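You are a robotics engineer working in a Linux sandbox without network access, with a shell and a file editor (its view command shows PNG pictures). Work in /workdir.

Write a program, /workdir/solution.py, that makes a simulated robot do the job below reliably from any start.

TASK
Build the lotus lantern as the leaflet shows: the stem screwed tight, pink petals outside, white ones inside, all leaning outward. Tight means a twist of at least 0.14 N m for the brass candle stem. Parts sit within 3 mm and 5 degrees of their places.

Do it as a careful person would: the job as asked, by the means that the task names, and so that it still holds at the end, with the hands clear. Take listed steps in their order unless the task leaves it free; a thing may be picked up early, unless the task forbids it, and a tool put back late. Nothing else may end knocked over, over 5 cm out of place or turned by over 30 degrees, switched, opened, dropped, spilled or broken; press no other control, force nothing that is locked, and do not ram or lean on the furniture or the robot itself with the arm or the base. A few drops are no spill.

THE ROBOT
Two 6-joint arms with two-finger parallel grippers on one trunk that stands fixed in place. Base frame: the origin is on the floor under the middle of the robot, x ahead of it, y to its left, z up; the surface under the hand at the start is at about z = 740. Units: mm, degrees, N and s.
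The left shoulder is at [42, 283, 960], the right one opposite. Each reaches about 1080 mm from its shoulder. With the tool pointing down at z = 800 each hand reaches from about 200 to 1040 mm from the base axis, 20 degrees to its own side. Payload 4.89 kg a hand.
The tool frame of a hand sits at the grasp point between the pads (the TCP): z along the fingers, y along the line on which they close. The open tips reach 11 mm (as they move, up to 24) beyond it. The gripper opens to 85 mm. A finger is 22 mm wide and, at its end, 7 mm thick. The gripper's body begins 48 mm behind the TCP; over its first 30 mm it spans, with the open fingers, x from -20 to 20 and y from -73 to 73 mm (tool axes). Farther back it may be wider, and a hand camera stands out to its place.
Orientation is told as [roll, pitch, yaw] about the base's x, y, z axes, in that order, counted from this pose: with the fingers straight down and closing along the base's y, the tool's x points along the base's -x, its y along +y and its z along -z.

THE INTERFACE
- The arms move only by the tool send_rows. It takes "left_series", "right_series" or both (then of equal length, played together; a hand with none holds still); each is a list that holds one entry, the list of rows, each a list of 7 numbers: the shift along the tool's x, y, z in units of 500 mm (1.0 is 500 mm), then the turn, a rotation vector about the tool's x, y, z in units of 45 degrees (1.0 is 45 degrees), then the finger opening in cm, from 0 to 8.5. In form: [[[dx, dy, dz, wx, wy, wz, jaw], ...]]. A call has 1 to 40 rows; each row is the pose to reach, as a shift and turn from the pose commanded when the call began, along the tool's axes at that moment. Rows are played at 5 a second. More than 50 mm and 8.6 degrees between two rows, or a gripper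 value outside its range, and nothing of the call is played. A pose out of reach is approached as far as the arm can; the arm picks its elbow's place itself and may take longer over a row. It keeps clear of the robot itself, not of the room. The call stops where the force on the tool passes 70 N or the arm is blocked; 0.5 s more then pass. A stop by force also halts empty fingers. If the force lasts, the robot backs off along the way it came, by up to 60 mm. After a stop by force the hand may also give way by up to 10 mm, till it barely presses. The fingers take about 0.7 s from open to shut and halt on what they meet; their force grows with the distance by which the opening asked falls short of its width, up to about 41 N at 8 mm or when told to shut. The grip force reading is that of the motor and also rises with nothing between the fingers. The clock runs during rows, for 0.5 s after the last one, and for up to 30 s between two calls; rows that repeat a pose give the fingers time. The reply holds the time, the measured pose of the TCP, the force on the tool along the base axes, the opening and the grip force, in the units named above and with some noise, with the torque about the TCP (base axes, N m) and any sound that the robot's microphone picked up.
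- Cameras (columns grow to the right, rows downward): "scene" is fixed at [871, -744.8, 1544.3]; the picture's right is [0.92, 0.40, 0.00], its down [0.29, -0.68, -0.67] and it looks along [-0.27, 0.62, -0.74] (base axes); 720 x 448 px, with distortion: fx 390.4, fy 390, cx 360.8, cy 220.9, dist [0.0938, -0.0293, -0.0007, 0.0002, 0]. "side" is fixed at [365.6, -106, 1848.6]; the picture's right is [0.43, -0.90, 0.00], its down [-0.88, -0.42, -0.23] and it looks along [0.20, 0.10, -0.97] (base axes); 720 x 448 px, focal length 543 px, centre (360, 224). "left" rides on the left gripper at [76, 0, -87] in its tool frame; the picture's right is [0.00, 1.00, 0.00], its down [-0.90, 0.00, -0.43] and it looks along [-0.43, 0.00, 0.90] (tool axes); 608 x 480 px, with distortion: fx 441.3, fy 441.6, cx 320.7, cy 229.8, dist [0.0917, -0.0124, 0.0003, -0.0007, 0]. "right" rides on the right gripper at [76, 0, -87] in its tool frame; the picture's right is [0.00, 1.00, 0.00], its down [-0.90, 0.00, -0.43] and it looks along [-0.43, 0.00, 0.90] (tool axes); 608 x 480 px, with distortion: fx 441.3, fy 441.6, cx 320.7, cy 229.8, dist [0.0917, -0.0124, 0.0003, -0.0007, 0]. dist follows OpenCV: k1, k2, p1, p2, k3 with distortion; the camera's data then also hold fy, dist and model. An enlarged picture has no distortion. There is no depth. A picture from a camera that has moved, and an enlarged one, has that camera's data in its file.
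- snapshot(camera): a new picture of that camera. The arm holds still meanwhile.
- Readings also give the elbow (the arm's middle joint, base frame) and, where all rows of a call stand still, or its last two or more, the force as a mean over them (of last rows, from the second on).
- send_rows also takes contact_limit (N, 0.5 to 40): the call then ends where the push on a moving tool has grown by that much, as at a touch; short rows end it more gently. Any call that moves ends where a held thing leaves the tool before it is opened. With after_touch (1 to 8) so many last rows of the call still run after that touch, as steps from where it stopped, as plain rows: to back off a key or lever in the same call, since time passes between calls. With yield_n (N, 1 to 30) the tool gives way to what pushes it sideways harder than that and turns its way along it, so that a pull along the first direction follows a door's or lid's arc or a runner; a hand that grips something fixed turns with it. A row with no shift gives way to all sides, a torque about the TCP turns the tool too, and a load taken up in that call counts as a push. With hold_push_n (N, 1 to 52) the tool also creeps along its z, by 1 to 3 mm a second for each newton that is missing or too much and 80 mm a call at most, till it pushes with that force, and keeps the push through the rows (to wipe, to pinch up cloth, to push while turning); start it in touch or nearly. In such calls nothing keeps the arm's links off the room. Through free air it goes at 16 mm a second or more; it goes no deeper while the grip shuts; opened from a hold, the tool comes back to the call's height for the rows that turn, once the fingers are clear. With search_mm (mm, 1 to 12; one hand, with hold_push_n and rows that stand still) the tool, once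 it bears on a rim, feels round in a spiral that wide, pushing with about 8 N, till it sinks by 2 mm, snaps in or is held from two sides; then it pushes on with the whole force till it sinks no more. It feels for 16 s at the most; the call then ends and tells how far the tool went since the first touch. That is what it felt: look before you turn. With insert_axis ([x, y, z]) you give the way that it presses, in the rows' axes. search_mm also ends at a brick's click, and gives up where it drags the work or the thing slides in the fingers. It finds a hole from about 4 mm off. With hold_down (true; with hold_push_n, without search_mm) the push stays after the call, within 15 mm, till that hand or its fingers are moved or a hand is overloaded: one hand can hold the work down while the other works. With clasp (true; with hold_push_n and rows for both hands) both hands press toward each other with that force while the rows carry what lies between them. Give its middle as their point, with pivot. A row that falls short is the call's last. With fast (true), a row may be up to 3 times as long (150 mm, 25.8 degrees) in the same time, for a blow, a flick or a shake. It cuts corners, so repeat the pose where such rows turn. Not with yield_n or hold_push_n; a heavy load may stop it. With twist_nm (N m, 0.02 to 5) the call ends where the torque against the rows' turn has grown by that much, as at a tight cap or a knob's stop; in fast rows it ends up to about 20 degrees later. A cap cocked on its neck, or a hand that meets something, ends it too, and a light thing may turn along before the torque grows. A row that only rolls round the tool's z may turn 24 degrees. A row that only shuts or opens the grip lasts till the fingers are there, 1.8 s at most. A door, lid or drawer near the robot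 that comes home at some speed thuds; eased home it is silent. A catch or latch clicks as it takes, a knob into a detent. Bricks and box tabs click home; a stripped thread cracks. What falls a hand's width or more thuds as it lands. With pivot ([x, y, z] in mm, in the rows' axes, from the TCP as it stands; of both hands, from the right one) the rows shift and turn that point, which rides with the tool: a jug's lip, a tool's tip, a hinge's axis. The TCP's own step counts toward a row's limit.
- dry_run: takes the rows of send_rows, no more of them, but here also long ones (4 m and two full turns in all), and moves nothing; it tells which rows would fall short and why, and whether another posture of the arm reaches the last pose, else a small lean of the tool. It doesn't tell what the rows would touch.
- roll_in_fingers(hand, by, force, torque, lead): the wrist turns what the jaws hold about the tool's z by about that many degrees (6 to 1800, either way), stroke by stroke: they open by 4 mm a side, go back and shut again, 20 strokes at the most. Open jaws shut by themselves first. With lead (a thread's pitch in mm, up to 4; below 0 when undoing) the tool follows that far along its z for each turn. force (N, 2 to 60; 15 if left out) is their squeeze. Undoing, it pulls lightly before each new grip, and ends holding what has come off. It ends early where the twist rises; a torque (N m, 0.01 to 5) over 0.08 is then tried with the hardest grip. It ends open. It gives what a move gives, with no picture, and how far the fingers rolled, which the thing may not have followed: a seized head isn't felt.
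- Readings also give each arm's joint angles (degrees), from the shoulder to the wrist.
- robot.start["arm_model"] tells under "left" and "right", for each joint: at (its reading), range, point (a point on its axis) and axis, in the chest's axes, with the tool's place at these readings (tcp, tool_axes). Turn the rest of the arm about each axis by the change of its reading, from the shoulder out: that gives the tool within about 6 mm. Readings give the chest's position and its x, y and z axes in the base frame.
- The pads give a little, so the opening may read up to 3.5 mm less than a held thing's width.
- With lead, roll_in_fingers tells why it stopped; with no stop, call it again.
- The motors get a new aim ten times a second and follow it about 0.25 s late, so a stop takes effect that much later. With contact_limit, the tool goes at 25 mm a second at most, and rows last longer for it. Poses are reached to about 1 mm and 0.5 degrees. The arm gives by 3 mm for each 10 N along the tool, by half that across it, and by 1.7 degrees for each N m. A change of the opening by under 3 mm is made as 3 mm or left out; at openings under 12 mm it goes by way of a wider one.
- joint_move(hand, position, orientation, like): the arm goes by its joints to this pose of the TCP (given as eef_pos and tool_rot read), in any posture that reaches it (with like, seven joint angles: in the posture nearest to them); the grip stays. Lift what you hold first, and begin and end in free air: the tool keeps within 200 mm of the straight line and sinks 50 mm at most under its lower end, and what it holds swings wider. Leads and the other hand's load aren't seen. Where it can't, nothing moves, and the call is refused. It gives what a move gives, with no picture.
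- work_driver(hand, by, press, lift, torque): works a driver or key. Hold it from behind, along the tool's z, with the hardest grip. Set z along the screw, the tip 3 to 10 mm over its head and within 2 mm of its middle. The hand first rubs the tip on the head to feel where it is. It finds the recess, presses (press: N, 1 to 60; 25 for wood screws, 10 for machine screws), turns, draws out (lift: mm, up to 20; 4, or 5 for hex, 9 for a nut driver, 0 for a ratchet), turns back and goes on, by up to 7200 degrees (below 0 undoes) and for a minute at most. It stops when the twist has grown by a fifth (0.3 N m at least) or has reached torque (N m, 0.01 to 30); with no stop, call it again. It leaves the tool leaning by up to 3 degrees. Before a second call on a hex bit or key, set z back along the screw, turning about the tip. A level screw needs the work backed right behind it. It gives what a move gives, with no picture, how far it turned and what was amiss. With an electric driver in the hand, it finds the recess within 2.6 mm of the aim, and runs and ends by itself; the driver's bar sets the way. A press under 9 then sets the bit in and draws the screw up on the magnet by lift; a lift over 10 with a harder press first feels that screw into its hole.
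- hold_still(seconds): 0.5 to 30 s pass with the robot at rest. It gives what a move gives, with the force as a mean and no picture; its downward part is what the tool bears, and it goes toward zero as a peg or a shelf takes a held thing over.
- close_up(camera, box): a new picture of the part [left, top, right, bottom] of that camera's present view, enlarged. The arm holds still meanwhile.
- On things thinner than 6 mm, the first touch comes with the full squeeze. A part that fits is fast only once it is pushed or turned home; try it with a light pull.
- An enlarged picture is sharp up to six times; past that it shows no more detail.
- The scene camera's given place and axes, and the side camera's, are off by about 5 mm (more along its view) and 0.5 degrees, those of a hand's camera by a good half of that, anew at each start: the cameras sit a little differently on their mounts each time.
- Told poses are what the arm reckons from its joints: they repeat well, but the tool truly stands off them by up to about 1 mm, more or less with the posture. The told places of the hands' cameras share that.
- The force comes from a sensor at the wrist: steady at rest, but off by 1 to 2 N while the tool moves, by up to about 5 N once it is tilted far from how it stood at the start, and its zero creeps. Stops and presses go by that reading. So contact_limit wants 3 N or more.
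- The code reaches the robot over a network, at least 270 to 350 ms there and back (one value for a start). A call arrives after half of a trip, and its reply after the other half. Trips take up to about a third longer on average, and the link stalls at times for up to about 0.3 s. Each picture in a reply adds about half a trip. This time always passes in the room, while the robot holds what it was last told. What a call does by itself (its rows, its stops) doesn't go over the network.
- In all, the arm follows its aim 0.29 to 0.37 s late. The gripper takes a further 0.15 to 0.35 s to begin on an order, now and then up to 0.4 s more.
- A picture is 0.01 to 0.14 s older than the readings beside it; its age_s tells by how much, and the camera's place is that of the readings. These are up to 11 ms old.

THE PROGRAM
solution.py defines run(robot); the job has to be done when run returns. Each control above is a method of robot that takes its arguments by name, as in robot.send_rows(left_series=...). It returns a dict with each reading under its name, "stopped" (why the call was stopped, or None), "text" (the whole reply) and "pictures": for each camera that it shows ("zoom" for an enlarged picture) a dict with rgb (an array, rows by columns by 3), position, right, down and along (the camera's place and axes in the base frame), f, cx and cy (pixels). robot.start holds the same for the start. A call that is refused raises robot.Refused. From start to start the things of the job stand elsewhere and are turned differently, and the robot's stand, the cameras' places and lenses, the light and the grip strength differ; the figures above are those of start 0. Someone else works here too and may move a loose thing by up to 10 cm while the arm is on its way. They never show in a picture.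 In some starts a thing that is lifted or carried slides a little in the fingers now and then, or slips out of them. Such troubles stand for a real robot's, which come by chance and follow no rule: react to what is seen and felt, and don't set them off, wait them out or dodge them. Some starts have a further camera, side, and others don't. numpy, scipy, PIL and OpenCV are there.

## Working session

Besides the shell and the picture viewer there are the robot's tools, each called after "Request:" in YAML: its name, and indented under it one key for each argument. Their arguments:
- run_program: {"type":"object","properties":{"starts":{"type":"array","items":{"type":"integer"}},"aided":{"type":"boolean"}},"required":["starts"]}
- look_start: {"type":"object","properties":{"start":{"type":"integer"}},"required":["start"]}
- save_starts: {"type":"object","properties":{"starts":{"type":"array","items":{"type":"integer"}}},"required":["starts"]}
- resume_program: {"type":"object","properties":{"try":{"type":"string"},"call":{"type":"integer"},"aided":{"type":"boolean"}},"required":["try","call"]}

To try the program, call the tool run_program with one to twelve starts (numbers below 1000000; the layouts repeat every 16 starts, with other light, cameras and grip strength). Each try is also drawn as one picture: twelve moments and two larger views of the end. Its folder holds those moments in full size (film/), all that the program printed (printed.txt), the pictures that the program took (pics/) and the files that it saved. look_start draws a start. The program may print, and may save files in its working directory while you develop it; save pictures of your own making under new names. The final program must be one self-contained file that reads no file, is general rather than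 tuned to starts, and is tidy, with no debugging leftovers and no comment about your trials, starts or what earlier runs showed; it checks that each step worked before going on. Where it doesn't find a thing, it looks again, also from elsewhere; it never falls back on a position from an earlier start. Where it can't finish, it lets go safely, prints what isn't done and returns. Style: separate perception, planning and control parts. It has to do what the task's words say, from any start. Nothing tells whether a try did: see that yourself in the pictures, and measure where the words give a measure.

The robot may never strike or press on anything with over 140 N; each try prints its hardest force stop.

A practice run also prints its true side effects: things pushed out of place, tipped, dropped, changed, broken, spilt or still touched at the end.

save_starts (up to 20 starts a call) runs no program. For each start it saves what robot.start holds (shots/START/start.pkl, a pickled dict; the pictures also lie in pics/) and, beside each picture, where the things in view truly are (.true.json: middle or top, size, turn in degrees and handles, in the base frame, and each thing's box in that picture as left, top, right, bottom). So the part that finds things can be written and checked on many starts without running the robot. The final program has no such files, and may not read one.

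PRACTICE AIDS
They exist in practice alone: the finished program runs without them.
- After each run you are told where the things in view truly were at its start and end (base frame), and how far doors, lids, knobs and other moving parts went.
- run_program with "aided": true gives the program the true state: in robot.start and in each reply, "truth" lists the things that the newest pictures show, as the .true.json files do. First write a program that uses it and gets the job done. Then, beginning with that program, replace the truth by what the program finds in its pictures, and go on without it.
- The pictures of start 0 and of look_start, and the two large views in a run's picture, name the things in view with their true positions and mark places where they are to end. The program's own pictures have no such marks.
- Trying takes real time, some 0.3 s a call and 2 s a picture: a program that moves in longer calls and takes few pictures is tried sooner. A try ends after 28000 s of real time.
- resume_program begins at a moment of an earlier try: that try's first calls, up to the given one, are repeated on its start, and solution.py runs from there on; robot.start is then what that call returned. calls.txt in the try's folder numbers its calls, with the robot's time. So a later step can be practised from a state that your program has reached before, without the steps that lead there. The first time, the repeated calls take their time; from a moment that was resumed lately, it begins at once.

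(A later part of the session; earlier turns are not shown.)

```bash
cd /workdir; ls; ls src dev; wc -l src/*.py dev/*.py; cat src/00_head.py src/10_robot.py
```

```text
__pycache__
dev
pics
runs
shots
solution.py
src
start0
v
dev:
basefit.py
build.sh
dims.py
e1.py
e2.py
e3.py
e4.py
e5.py
explib.py
lib.py
mont.py
ortho.py
pink.pkl
pink2.pkl
shapefit.py
shapefit2.py
t_find.py
t_kin.py
white.pkl
white2.pkl
x1.py
x2.py
x3.py
x4.py
x5.py
x6.py
xl.py

src:
00_head.py
10_robot.py
20_parts.py
30_vision.py
35_find.py
50_body.py
   131 src/00_head.py
    97 src/10_robot.py
   218 src/20_parts.py
   234 src/30_vision.py
   305 src/35_find.py
   120 src/50_body.py
    50 dev/basefit.py
    29 dev/dims.py
    24 dev/e1.py
    27 dev/e2.py
    42 dev/e3.py
    18 dev/e4.py
    15 dev/e5.py
    39 dev/explib.py
    40 dev/lib.py
    13 dev/mont.py
    16 dev/ortho.py
   111 dev/shapefit.py
    65 dev/shapefit2.py
    18 dev/t_find.py
    21 dev/t_kin.py
    22 dev/x1.py
    41 dev/x2.py
    38 dev/x3.py
    62 dev/x4.py
    24 dev/x5.py
    29 dev/x6.py
    71 dev/xl.py
  1920 total
"""Build the lotus lantern with two arms.

The order is the leaflet's: stem screwed onto the base, liner into the stem, tealight into
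the liner, six pink petals into the outer slots, six white petals into the inner slots.

The file has five parts: geometry, models of the robot and the parts, perception, planning
and control.  Lengths are in mm and angles in degrees.  A pose is a 4 x 4 matrix, in the
robot's base frame unless its name says otherwise.
"""
import itertools
from dataclasses import dataclass, field
from functools import cached_property, lru_cache

import cv2
import numpy as np
from scipy import ndimage
from scipy.spatial.transform import Rotation

cv2.setNumThreads(1)


# ======================================================================================
# Geometry
# ======================================================================================

UP = np.array([0.0, 0.0, 1.0])
TOOL_DOWN = np.diag([-1.0, 1.0, -1.0])


def unit(v):
    v = np.asarray(v, float)
    return v / np.maximum(np.linalg.norm(v, axis=-1, keepdims=True), 1e-12)


def wrap(angle, period=360.0):
    return (angle + period / 2) % period - period / 2


def heading(degrees):
    return np.array([np.cos(np.radians(degrees)), np.sin(np.radians(degrees)), 0.0])


def azimuth(v):
    return float(np.degrees(np.arctan2(v[1], v[0])))


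def angle_between(a, b):
    return float(np.degrees(np.arccos(np.clip(unit(a) @ unit(b), -1, 1))))


def turn(vector):
    """Rotation matrix of a rotation vector."""
    return cv2.Rodrigues(np.radians(np.asarray(vector, float)))[0]


def turn_vector(rotation):
    return Rotation.from_matrix(rotation).as_rotvec(degrees=True)


def turn_x(angle):
    return turn([angle, 0, 0])


def turn_y(angle):
    return turn([0, angle, 0])


def turn_z(angle):
    return turn([0, 0, angle])


def pose_of(position=(0, 0, 0), rotation=np.eye(3)):
    pose = np.eye(4)
    pose[:3, :3], pose[:3, 3] = rotation, position
    return pose


def inverse(pose):
    return pose_of(-pose[:3, :3].T @ pose[:3, 3], pose[:3, :3].T)


def transform(pose, points):
    return np.asarray(points, float) @ pose[:3, :3].T + pose[:3, 3]


def shifted(pose, offset):
    return pose_of(pose[:3, 3] + offset, pose[:3, :3])


def backed(pose, distance):
    """The pose drawn back along its own z axis."""
    return shifted(pose, -distance * pose[:3, 2])


def turned_about(pose, rotation, point):
    return pose_of(point + rotation @ (pose[:3, 3] - point), rotation @ pose[:3, :3])


def gap_between(a, b):
    """Distance and angle between two poses."""
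    cosine = (np.trace(a[:3, :3].T @ b[:3, :3]) - 1) / 2
    return (float(np.linalg.norm(a[:3, 3] - b[:3, 3])),
            float(np.degrees(np.arccos(np.clip(cosine, -1, 1)))))


def blend(a, b, share):
    step = turn_vector(a[:3, :3].T @ b[:3, :3])
    return pose_of(a[:3, 3] + share * (b[:3, 3] - a[:3, 3]), a[:3, :3] @ turn(share * step))


def circle(radius, z=0.0, count=48):
    angles = np.linspace(0, 2 * np.pi, count, endpoint=False)
    return np.c_[radius * np.cos(angles), radius * np.sin(angles), np.full(count, z)]


def grid(*axes):
    return np.stack(np.meshgrid(*axes, indexing="ij"), -1).reshape(-1, len(axes))


def span(low, high, step):
    return np.linspace(low, high, max(2, int(np.ceil(abs(high - low) / step)) + 1))


def box_corners(low, high):
    return grid(*zip(low, high))


def segment_distances(points, a, b):
    share = np.clip((points - a) @ (b - a) / max((b - a) @ (b - a), 1e-9), 0, 1)
    return np.linalg.norm(points - a - share[:, None] * (b - a), axis=1)


# ======================================================================================
# Models: the robot
# ======================================================================================

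HANDS = ("left", "right")
SIDE = {"left": 1.0, "right": -1.0}
OTHER = {"left": "right", "right": "left"}
WIDE_OPEN = 85.0
CAMERA_MOUNT = pose_of([76.2, 0.0, -86.1], turn_y(-25.5) @ turn_z(90))


def finger_reach(opening):
    """How far the fingertips stand beyond the TCP; the linkage swings them out as it shuts."""
    return float(np.sqrt(57.5 ** 2 - (opening / 2 - 5.5) ** 2) - 33.0)


def finger_boxes(opening):
    """Pads, finger backs and knuckles as (low corner, high corner) in the tool frame."""
    tip, inner = finger_reach(opening), opening / 2
    one_side = [((-11, inner, tip - 38), (11, inner + 7, tip)),
                ((-7, inner + 7, tip - 38), (7, inner + 14, tip - 6)),
                ((-19, inner - 2, tip - 52), (19, inner + 30, tip - 37))]
    mirrored = [((lo[0], -hi[1], lo[2]), (hi[0], -lo[1], hi[2])) for lo, hi in one_side]
    return np.array(one_side + mirrored, float)


def gripper_boxes(opening):
    """The whole hand: fingers, linkage, body, camera and connector."""
    tip, outer = finger_reach(opening), min(opening / 2 + 42, 75)
    body = [((-20, -outer, tip - 68), (20, outer, tip - 50)),
            ((-21, -75, -100), (21, 75, tip - 66)),
            ((-39, -42, -200), (39, 42, -98)),
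            ((30, -16, -128), (104, 16, -80)),
            ((-59, -22, -122), (-28, 22, -80))]
    return np.concatenate([finger_boxes(opening), np.array(body, float)])


class Kinematics:
    """Closed-form inverse kinematics of one arm in its working posture (elbow up).

    The left arm is the mirror image of the right one, so both are solved as a right arm."""

    def __init__(self, hand, model, chest):
        self.mirror = np.array([1.0, -SIDE[hand], 1.0])
        points = (np.array(model["point"], float) + chest) * self.mirror
        tcp = (np.array(model["tcp"], float) + chest) * self.mirror
        lateral = heading(model["at"][0] + 90)
        self.shoulder = points[0]
        self.shoulder_offset = (points[1] - points[0]) @ lateral
        self.wrist_offset = (points[5] - points[0]) @ lateral
        self.upper, self.fore = (np.linalg.norm(d - (d @ lateral) * lateral)
                                 for d in (points[3] - points[1], points[4] - points[3]))
        self.wrist_length = abs((tcp - points[5]) @ (np.array(model["axis"][5]) * self.mirror))
        self.tool_length = abs((tcp - points[5]) @ (np.array(model["axis"][6]) * self.mirror))
        self.limits = np.delete(np.array(model["range"], float), 2, axis=0)

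    def solve(self, tool):
        """The six joint angles and the links as (end, end, radius); None when out of reach."""
        x, z = tool[:3, 0] * self.mirror, tool[:3, 2] * self.mirror
        wrist = tool[:3, 3] * self.mirror - self.tool_length * z
        offset = wrist - self.shoulder
        radius = np.hypot(offset[0], offset[1])
        if radius < self.wrist_offset + 20:
            return None
        pan = azimuth(offset) - np.degrees(np.arcsin(self.wrist_offset / radius))
        ahead, lateral = heading(pan), heading(pan + 90)
        link = unit(z @ ahead * UP - z[2] * ahead)
        bend = wrist - self.wrist_length * link
        forward, up = (bend - self.shoulder) @ ahead, bend[2] - self.shoulder[2]
        cosine = ((forward ** 2 + up ** 2 - self.upper ** 2 - self.fore ** 2)
                  / (2 * self.upper * self.fore))
        if abs(cosine) >= 1:
            return None
        elbow = np.arccos(cosine)
        lift = np.arctan2(forward, up) - np.arctan2(self.fore * np.sin(elbow),
                                                    self.upper + self.fore * cosine)
        pitch = lift + elbow + np.pi / 2 - np.arctan2(link @ ahead, link[2])
        swing = np.arccos(z @ lateral)
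        sideways = np.sin(swing) * lateral - np.cos(swing) * unit(z - (z @ lateral) * lateral)
        roll = np.arctan2(x @ sideways, -x @ link)
        joints = np.r_[pan, np.degrees([lift, elbow, pitch, swing, roll])]
        elbow_at = self.shoulder + self.upper * (np.sin(lift) * ahead + np.cos(lift) * UP)
        inward = self.shoulder_offset * lateral
        forearm_end = bend - self.wrist_offset * lateral
        links = [(self.shoulder + inward, elbow_at + inward, 62.0),
                 (elbow_at, forearm_end, 50.0),
                 (forearm_end, bend, 52.0),
                 (bend - 15 * link, wrist, 48.0),
                 (wrist - 15 * z, wrist + 100 * z, 44.0)]
        return joints, [(a * self.mirror, b * self.mirror, r) for a, b, r in links]

    def joint_margin(self, joints):
        """Degrees left to the nearest joint limit, a stretched elbow or a flat wrist."""
        return min(np.min(joints - self.limits[:, 0]), np.min(self.limits[:, 1] - joints),
                   joints[2] - 14, joints[4] - 22, 158 - joints[4])
```

```bash
cd /workdir; cat src/20_parts.py src/30_vision.py
```

```text
# ======================================================================================
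# Models: the parts
# ======================================================================================

TABLE_Z = 740.0
RACK_TOP = TABLE_Z + 20.0
BASE_RADIUS, BASE_TOP, STUD_HEIGHT = 85.0, TABLE_Z + 24.0, 9.0
SLOT_RING = {"pink": (68.0, 0.0), "white": (44.0, 30.0)}        # radius, angle of the first slot
SLOT_LENGTH, SLOT_WIDTH, SLOT_DEPTH = 16.6, 4.4, 12.0
RESTING_LEAN = 4.0                      # a tab has play, so its petal sags outward by this much


@dataclass
class Edges:
    """Points on a part's visible edges, each with the direction in which it gets brighter."""
    points: np.ndarray
    brighter: np.ndarray
    visible: np.ndarray
    weight: np.ndarray


def slot_pose(base, colour, index):
    """Middle of a slot's mouth: x along the slot, y outward, z up."""
    radius, first = SLOT_RING[colour]
    angle = first + 60.0 * index
    return base @ pose_of(radius * heading(angle), turn_z(angle - 90))


class BaseShape:
    """The lantern base.  Its frame is in the middle of its top, x through an outer slot."""
    layer = "green"

    def __init__(self):
        along, across = np.linspace(-0.4, 0.4, 6), np.array([-0.15, 0.15])
        mouth = [((a * SLOT_LENGTH, s * SLOT_WIDTH / 2, 0), (0, s, 0))
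                 for s in (1, -1) for a in along]
        mouth += [((s * SLOT_LENGTH / 2, a * SLOT_WIDTH, 0), (s, 0, 0))
                  for s in (1, -1) for a in across]
        points, outward = np.array(mouth, float).transpose(1, 0, 2)
        slots = [slot_pose(np.eye(4), colour, i) for colour in SLOT_RING for i in range(6)]
        self.points = np.concatenate([transform(slot, points) for slot in slots])
        self.outward = np.concatenate([outward @ slot[:3, :3].T for slot in slots])

    def edges(self, eye):
        count = len(self.points)
        return Edges(self.points, self.outward, np.ones(count, bool), np.ones(count))


class PetalShape:
    """A petal: a glass blade, bent but not cupped, in a brass rim on a brass tab.

    Its frame is in the middle of the tab's end: x across, y the way it leans, z up the tab."""
    layer = "blue"
    RIM, GLASS = 1.27, 1.0                 # radius of the rim, half the thickness of the glass
    TAB = np.array([15.6, 3.3, 18.6])

    def __init__(self, rests, half_widths, leans, heights):
        self.rests = rests                 # turns about x at which it lies on the table or a board
        self.rim = np.c_[half_widths, leans, heights]
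        self.width = 2 * (max(half_widths) + self.RIM)
        widest = self.rim[:, 0] > self.rim[:, 0].max() - 0.6
        self.waist = self.rim[widest].mean(axis=0) * [0, 1, 1]
        self.tip = self.rim[-1] * [0, 1, 1]
        tab = grid([-7.8, 0, 7.8], [0], span(0, self.TAB[2], 5))
        self.cloud = np.concatenate([tab] + [self.rim * [s, 1, 1]
                                             for s in np.linspace(-1, 1, 7)])
        self.trace_rim()

    def trace_rim(self):
        """Points all round the rim's wire, each with its directions."""
        loop = np.concatenate([self.rim, self.rim[::-1] * [-1, 1, 1], self.rim[:1]])
        rise = unit(np.diff(self.rim, axis=0) * [0, 1, 1])
        rise = np.concatenate([rise, rise[-1:], rise[::-1], rise[:1]])
        counts = [2] * (len(self.rim) - 1)
        counts = counts + [1] + counts + [6]
        piece = np.repeat(np.arange(len(counts)), counts)
        share = np.concatenate([(np.arange(n) + 0.5) / n for n in counts])
        self.wire = loop[piece] + share[:, None] * np.diff(loop, axis=0)[piece]
        self.along = unit(np.diff(loop, axis=0))[piece]
        self.normal = np.cross(rise, [1, 0, 0])[piece]
        self.inward = np.cross(self.along, self.normal)
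        self.free = piece < len(counts) - 1

    def hides(self, points, eye):
        """Which of the points lie behind the blade when seen from the eye."""
        start, step = self.rim[:-1], np.diff(self.rim, axis=0)
        ray = (eye - points)[:, None]
        gap = start - points[:, None]
        cross = ray[..., 1] * step[:, 2] - ray[..., 2] * step[:, 1] + 1e-9
        far = (gap[..., 1] * step[:, 2] - gap[..., 2] * step[:, 1]) / cross
        share = (gap[..., 1] * ray[..., 2] - gap[..., 2] * ray[..., 1]) / cross
        across = np.abs(points[:, None, 0] + far * ray[..., 0])
        return np.any((share >= 0) & (share <= 1) & (far * np.linalg.norm(ray, axis=2) > 6)
                      & (far < 1) & (across < start[:, 0] + share * step[:, 0] + 2), axis=1)

    def glass_edges(self, eye):
        """Where the bright glass meets the rim, and the rim meets what lies behind it."""
        sight = unit(eye - self.wire)
        facing = np.sum(self.normal * sight, axis=1)
        normal = self.normal * np.sign(facing)[:, None]
        flank = unit(np.cross(sight, self.along))
        flank *= np.sign(np.sum(flank * self.inward, axis=1))[:, None]
        overhung = np.sum(flank * normal, axis=1) * self.RIM > self.GLASS
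        seam = np.sqrt(self.RIM ** 2 - self.GLASS ** 2) * self.inward + self.GLASS * normal
        inner = self.wire + np.where(overhung[:, None], self.RIM * flank, seam)
        return [(inner, flank, np.abs(facing) > np.where(self.free, 0.25, 0.5), 1.0),
                (self.wire - self.RIM * flank, -flank, self.free & (np.abs(facing) > 0.12), 0.35)]

    def tab_edges(self, eye):
        """The outline of the tab, which is dark in blue light."""
        corner = self.TAB * [0.5, 0.5, 1.0]
        found = []
        for start, end, faces, count in (
                [((x, y, 0), (x, y, 1), ((x, 0, 0), (0, y, 0)), 5)
                 for x in (1, -1) for y in (1, -1)]
                + [((x, -1, 0), (x, 1, 0), ((x, 0, 0), (0, 0, -1)), 1) for x in (1, -1)]
                + [((-1, y, 0), (1, y, 0), ((0, y, 0), (0, 0, -1)), 6) for y in (1, -1)]):
            start, end, faces = corner * start, corner * end, np.array(faces, float)
            points = start + np.outer((np.arange(count) + 1) / (count + 1), end - start)
            sight = unit(eye - points)
            outward = unit(np.cross(sight, end - start))
            outward *= np.sign(outward @ faces.sum(axis=0))[:, None]
            found.append((points, outward, np.prod(sight @ faces.T, axis=1) < 0, 0.6))
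        return found

    def edges(self, eye):
        groups = self.glass_edges(eye) + self.tab_edges(eye)
        points, brighter, visible = (np.concatenate([g[i] for g in groups]) for i in range(3))
        weight = np.concatenate([np.full(len(g[0]), g[3]) for g in groups])
        return Edges(points, brighter, visible & ~self.hides(points, eye), weight)


class RoundShape:
    """The stem, the liner or the tealight.  Its frame is in the middle of its top."""

    def __init__(self, radius, height, wall, seat, grip_depth, layer):
        self.radius, self.height, self.wall, self.layer = radius, height, wall, layer
        self.top_when_built = BASE_TOP + seat + height
        self.grip_depth = grip_depth
        self.width = 2 * radius
        self.cloud = np.concatenate([circle(radius, z, 24) for z in (0, -wall)]
                                    + [circle(radius / 2, -height, 8)])

    def edges(self, eye):
        points, outward = circle(self.radius), circle(1.0)
        ones = np.ones(len(points))
        if self.layer == "blue":           # pale wax against a grey cup
            return Edges(points, -outward, ones > 0, ones)
        near_side = np.sum(outward * (eye - points), axis=1) > 0
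        return Edges(points - np.outer(near_side, self.wall * UP), outward, ones > 0, ones)


class RackShape:
    """A wooden board with slots.  Its frame is in the middle of its top."""
    layer = "blueness"

    def __init__(self, depth, width):
        self.half = np.array([depth, width]) / 2
        along = np.linspace(-0.95, 0.95, 14)[:, None]
        sides = [np.array(side) for side in ((1, 0), (-1, 0), (0, 1), (0, -1))]
        outline = np.concatenate([(side + along * side[::-1]) * self.half for side in sides])
        self.points = np.c_[outline, np.zeros(len(outline))]
        self.outward = np.repeat([[*side, 0.0] for side in sides], len(along), axis=0)

    def edges(self, eye):
        near_side = np.sum(self.outward * (eye - self.points), axis=1) > 0
        ones = np.ones(len(self.points))
        return Edges(self.points - np.outer(near_side, (RACK_TOP - TABLE_Z) * UP), self.outward,
                     ones > 0, ones)


class LeafletShape:
    """The leaflet on its stand.  Its frame is in the middle of its lower edge, x to the wall."""
    layer = "blue"
    HALF_WIDTH, DEPTH, WALL = 210.0, 195.0, 225.0
    TOP = np.array([160.0, 0.0, 250.0])

    def edges(self, eye):
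        lower = np.outer(np.linspace(-0.97, 0.97, 30), [0, self.HALF_WIDTH, 0])
        rising = np.outer(np.linspace(0.04, 0.8, 12), self.TOP)
        points = np.concatenate([lower, rising + [0, self.HALF_WIDTH, 0],
                                 rising - [0, self.HALF_WIDTH, 0]])
        inward = np.repeat([unit(self.TOP), [0, -1, 0], [0, 1, 0]], [30, 12, 12], axis=0)
        return Edges(points, inward, np.ones(len(points), bool), np.ones(len(points)))

    def hides(self, points, eye):
        normal = np.cross(self.TOP, [0, 1, 0])
        share = (points @ normal) / ((points - eye) @ normal + 1e-9)
        hit = points + share[:, None] * (eye - points)
        return ((share > 0) & (share < 1) & (np.abs(hit[:, 1]) < self.HALF_WIDTH + 5)
                & (hit[:, 2] > -5) & (hit[:, 2] < self.TOP[2] + 5))


ROUND = {"stem": RoundShape(27.5, 36.0, wall=9.0, seat=0.0, grip_depth=10.0, layer="blueness"),
         "liner": RoundShape(23.5, 16.0, wall=16.0, seat=30.0, grip_depth=7.0, layer="blueness"),
         "tealight": RoundShape(19.0, 20.0, wall=20.0, seat=36.0, grip_depth=7.0, layer="blue")}
PETAL = {
    "pink": PetalShape(
        (-48, -35, 128),
        [7.61, 11.20, 14.72, 17.56, 19.87, 22.29, 23.58, 24.90, 26.07, 26.61, 26.79, 26.82,
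         26.12, 24.77, 23.37, 20.56, 17.74, 14.03, 9.90, 5.64, 1.08],
        [0.03, 0.95, 2.75, 4.83, 7.45, 10.42, 13.85, 17.51, 21.20, 25.00, 28.85, 32.72, 36.75,
         40.81, 44.90, 49.04, 53.02, 56.89, 60.50, 63.78, 66.80],
        [18.42, 22.96, 27.22, 31.33, 35.07, 38.48, 41.36, 43.89, 46.35, 48.59, 50.73, 52.83,
         54.62, 56.37, 58.12, 59.81, 61.91, 64.21, 66.92, 70.06, 73.46]),
    "white": PetalShape(
        (109, 92, -73),
        [7.97, 9.99, 11.95, 13.91, 15.89, 17.68, 18.62, 19.77, 20.43, 20.76, 20.83, 20.75,
         19.79, 18.90, 17.56, 15.40, 13.25, 10.41, 7.39, 4.40, 0.97],
        [0.06, 0.08, 0.66, 1.45, 2.48, 3.68, 5.32, 6.98, 8.59, 10.22, 11.81, 13.37, 15.04,
         16.55, 18.02, 19.37, 20.51, 21.44, 22.09, 22.31, 22.40],
        [18.71, 22.76, 26.75, 30.70, 34.57, 38.38, 42.00, 45.59, 49.18, 52.73, 56.26, 59.78,
         63.21, 66.70, 70.18, 73.70, 77.29, 80.93, 84.60, 88.33, 92.06])}
SHAPE = {**ROUND, **PETAL}
BASE = BaseShape()
RACKS = (RackShape(190.0, 220.0), RackShape(190.0, 200.0))
LEAFLET = LeafletShape()

# ======================================================================================
# Perception: pictures and the fitting of shapes to them
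# ======================================================================================

class View:
    """A picture from a hand's camera, with the pose and the opening of that hand."""

    def __init__(self, picture, hand, tool, opening, mount):
        self.rgb = picture["rgb"]
        self.hand, self.tool, self.opening = hand, tool, opening
        self.pose = tool @ mount
        self.focal = np.array([picture["f"], picture.get("fy", picture["f"])], float)
        self.centre = np.array([picture["cx"], picture["cy"]], float)
        self.distortion = np.array(picture.get("dist", np.zeros(5)), float)
        self.size = np.array(self.rgb.shape[1::-1])

    @property
    def eye(self):
        return self.pose[:3, 3]

    def project(self, points):
        local = (np.atleast_2d(points) - self.eye) @ self.pose[:3, :3]
        x, y = np.clip(local[:, :2] / np.maximum(local[:, 2:], 1e-3), -2, 2).T
        k1, k2, p1, p2, k3 = self.distortion
        r2 = x * x + y * y
        bulge = np.minimum(r2, 1.2)
        gain = 1 + k1 * bulge + k2 * bulge ** 2 + k3 * bulge ** 3
        return self.centre + self.focal * np.c_[x * gain + 2 * p1 * x * y + p2 * (r2 + 2 * x * x),
                                                y * gain + p1 * (r2 + 2 * y * y) + 2 * p2 * x * y]

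    def rays(self, pixels):
        flat = (np.atleast_2d(pixels) - self.centre) / self.focal
        flat = cv2.undistortPoints(flat[:, None], np.eye(3), self.distortion)[:, 0]
        return unit(np.c_[flat, np.ones(len(flat))] @ self.pose[:3, :3].T)

    def on_level(self, pixels, z):
        """The points at height z that these pixels show."""
        rays = self.rays(pixels)
        return self.eye + rays * ((z - self.eye[2]) / np.minimum(rays[:, 2:], -0.05))

    def scale(self, point):
        """Pixels per mm at a point."""
        return self.focal[0] / max((point - self.eye) @ self.pose[:3, 2], 1.0)

    def contains(self, pixels, margin=0):
        return np.all((pixels >= margin) & (pixels <= self.size - 1 - margin), axis=-1)

    def behind_fingers(self, points):
        to_tool = inverse(self.tool)
        return blocked_by(finger_boxes(self.opening) + [[-1.0], [1.0]],
                          transform(to_tool, self.eye), transform(to_tool, points))

    def sees(self, points, margin=3):
        return self.contains(self.project(points), margin) & ~self.behind_fingers(points)

    def sample(self, image, pixels):
        """The image's values at an array (rows, columns, 2) of pixels."""
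        pixels = pixels.astype(np.float32)
        return cv2.remap(image, pixels[..., 0], pixels[..., 1], cv2.INTER_LINEAR,
                         borderMode=cv2.BORDER_REPLICATE)

    @cached_property
    def layers(self):
        """The one-channel pictures in which the parts' edges show best."""
        red, green, blue = cv2.split(self.rgb.astype(np.float32))
        return {"green": green, "blue": blue, "blueness": 600 * blue / (red + green + blue + 12)}

    @cached_property
    def clear(self):
        """1 where the picture shows the room, 0 where the hand's own fingers may be."""
        mask = np.ones(self.rgb.shape[:2], np.uint8)
        for low, high in finger_boxes(self.opening) + [[-1.5], [1.5]]:
            corners = self.project(transform(self.tool, box_corners(low, high)))
            cv2.fillConvexPoly(mask, cv2.convexHull(corners.astype(np.int32)), 0)
        return mask

    @cached_property
    def colours(self):
        """The picture divided by the colour of the grey table, which undoes the colour cast."""
        pixels = grid(np.arange(4, self.size[0], 8), np.arange(4, self.size[1], 8))
        spots = self.on_level(pixels, TABLE_Z)
        seen = self.rgb[pixels[:, 1], pixels[:, 0]].astype(float) + 1
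        greyish = ((self.clear[pixels[:, 1], pixels[:, 0]] > 0)
                   & (seen.min(axis=1) > 0.72 * seen.max(axis=1)) & (seen.max(axis=1) > 30))
        central = greyish & np.all(np.abs(spots[:, :2] - [660, -80]) < [240, 450], axis=1)
        chosen = seen[central if central.sum() > 150 else greyish]
        if len(chosen) == 0:
            chosen = seen
        level = chosen.mean(axis=1, keepdims=True)
        grey = np.median(chosen / level, axis=0) * np.median(level)
        return cv2.GaussianBlur((self.rgb / grey).astype(np.float32), (0, 0), 0.6)


def blocked_by(boxes, eye, points):
    """Which of the lines from the eye to the points pass through one of the boxes."""
    rays = points - eye
    rays = np.where(np.abs(rays) < 1e-9, 1e-9, rays)[:, None, None]
    crossings = (boxes - eye) / rays
    enter = crossings.min(axis=2).max(axis=2)
    leave = crossings.max(axis=2).min(axis=2)
    return np.any((enter < leave) & (enter < 1) & (leave > 0), axis=1)


@dataclass
class Matches:
    """Edge points of a shape and where one view shows them."""
    view: View
    points: np.ndarray
    pixels: np.ndarray
    normals: np.ndarray
    weight: np.ndarray
    expected: float

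    def errors(self, pose):
        return np.sum((self.view.project(transform(pose, self.points)) - self.pixels)
                      * self.normals, axis=1)


def match_edges(view, shape, pose, reach, hidden=None):
    """Look for each visible edge point within `reach` mm to either side of where it should be."""
    edges = shape.edges(transform(inverse(pose), view.eye))
    points = transform(pose, edges.points)
    usable = edges.visible & view.sees(points)
    if hidden is not None:
        usable &= ~hidden(points, view.eye)
    if not usable.any():
        return Matches(view, np.zeros((0, 3)), np.zeros((0, 2)), np.zeros((0, 2)), np.zeros(0), 0)
    points, weight = points[usable], edges.weight[usable]
    pixels = view.project(points)
    normals = unit(view.project(points + 0.1 * edges.brighter[usable] @ pose[:3, :3].T) - pixels)
    scale = view.scale(points.mean(axis=0))
    limit = max(reach * scale, 1.5)
    steps = np.arange(-np.ceil(limit) - 3, np.ceil(limit) + 3.1, 0.5)
    lines = pixels[:, None] + steps[:, None] * normals[:, None]
    beside = normals[:, None, ::-1] * [1, -1] * np.clip(0.4 * scale, 0.5, 2.0)
    image = view.layers[shape.layer]
    profile = sum(view.sample(image, lines + k * beside) for k in (-1, 0, 1)) / 3
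    slope = 2 * ndimage.gaussian_filter1d(profile, 1.5, axis=1, order=1)
    score = slope * np.exp(-0.7 * (steps / limit) ** 2) * (np.abs(steps) <= limit)
    best = np.clip(score.argmax(axis=1), 1, len(steps) - 2)
    before, peak, after = (slope[np.arange(len(best)), best + k] for k in (-1, 0, 1))
    offset = steps[best] + 0.25 * np.clip((before - after)
                                          / np.minimum(before - 2 * peak + after, -1e-6), -2, 2)
    strong = np.percentile(peak[weight == weight.max()], 70)
    found = peak > np.maximum(2.0, np.where(weight == 1, 0.3, 0.08) * strong)
    return Matches(view, edges.points[usable][found], (pixels + offset[:, None] * normals)[found],
                   normals[found], weight[found], float(weight.sum()))


def solve_robustly(errors, weights, tolerances, spread, start, rounds=3):
    """Parameters near zero (by `spread`) that make the errors small; outliers count little."""
    values, spread = np.array(start, float), np.asarray(spread, float)
    for _ in range(rounds):
        now = errors(values)
        slopes = np.array([errors(values + 0.01 * step) - now
                           for step in np.eye(len(values))]).T / 0.01
        trust = weights / (tolerances ** 2 + now ** 2)
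        information = slopes.T @ (slopes * trust[:, None]) + np.diag(spread ** -2)
        values -= np.linalg.solve(information, slopes.T @ (trust * now) + values / spread ** 2)
    return values, information


def nudge(values):
    """The small motion given by a shift and a rotation vector."""
    return pose_of(values[:3], turn(values[3:6]))


@dataclass
class Fit:
    pose: np.ndarray
    support: float          # share of the expected edges that were found in their place
    evidence: float         # weighted number of those edges
    values: np.ndarray


def fit_shape(shape, views, guess, frame, spread, reaches, hidden=None):
    """Move a shape from `guess` until its edges lie on those in the views.

    `spread` tells how far it may shift along and turn about the axes of `frame`."""
    local = inverse(frame) @ guess

    def pose_at(values):
        return frame @ nudge(values) @ local

    values, matches, scales = np.zeros(6), [], None
    for reach in reaches:
        matches = [match_edges(view, shape, pose_at(values), reach, hidden) for view in views]
        weights = np.concatenate([m.weight for m in matches])
        if len(weights) < 8:
            return Fit(guess, 0.0, 0.0, values)
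        scales = np.concatenate([np.full(len(m.weight), m.view.scale(guess[:3, 3]))
                                 for m in matches])
        values, _ = solve_robustly(
            lambda v: np.concatenate([m.errors(pose_at(v)) for m in matches]),
            0.25 * weights, np.maximum(0.35, 0.25 * reach * scales), spread, values, rounds=2)
    errors = np.concatenate([m.errors(pose_at(values)) for m in matches])
    evidence = float(weights @ np.exp(-0.5 * (errors / (0.35 + 0.15 * scales)) ** 2))
    return Fit(pose_at(values), evidence / sum(m.expected for m in matches), evidence, values)


def calibrate(views, base):
    """Each hand camera's true mount and the base's pose, from views of the slots."""
    hands = sorted({view.hand for view in views})
    spread = np.r_[10, 10, 10, np.tile([2.5] * 3 + [0.4] * 3, len(hands)),
                   np.tile([0.2] * 3, len(views))]

    def mount_at(values, hand):
        at = 3 + 6 * hands.index(hand)
        return CAMERA_MOUNT @ nudge(values[at:at + 6])

    def base_at(values):
        return shifted(base @ pose_of(rotation=turn_z(values[2])), [values[0], values[1], 0])

    def place_views(values):
        for view, wobble in zip(views, values[3 + 6 * len(hands):].reshape(-1, 3)):
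            view.pose = shifted(view.tool @ mount_at(values, view.hand), wobble)

    def errors(values):
        place_views(values)
        return np.concatenate([m.errors(base_at(values)) for m in matches])

    matches = []
    for view in views:
        fit = fit_shape(BASE, [view], base, base, [5, 5, 3, 0.3, 0.3, 3], (4, 3, 2, 1, 0.6))
        found = match_edges(view, BASE, fit.pose, 0.6)
        if fit.support > 0.5:
            matches.append(found)
    weights = np.concatenate([m.weight for m in matches])
    values = np.zeros(len(spread))
    for tolerance in (10.0, 2.0, 0.4):
        values, _ = solve_robustly(errors, 0.25 * weights, tolerance, spread, values, rounds=2)
    place_views(values)
    return {hand: mount_at(values, hand) for hand in hands}, base_at(values), len(matches)
```

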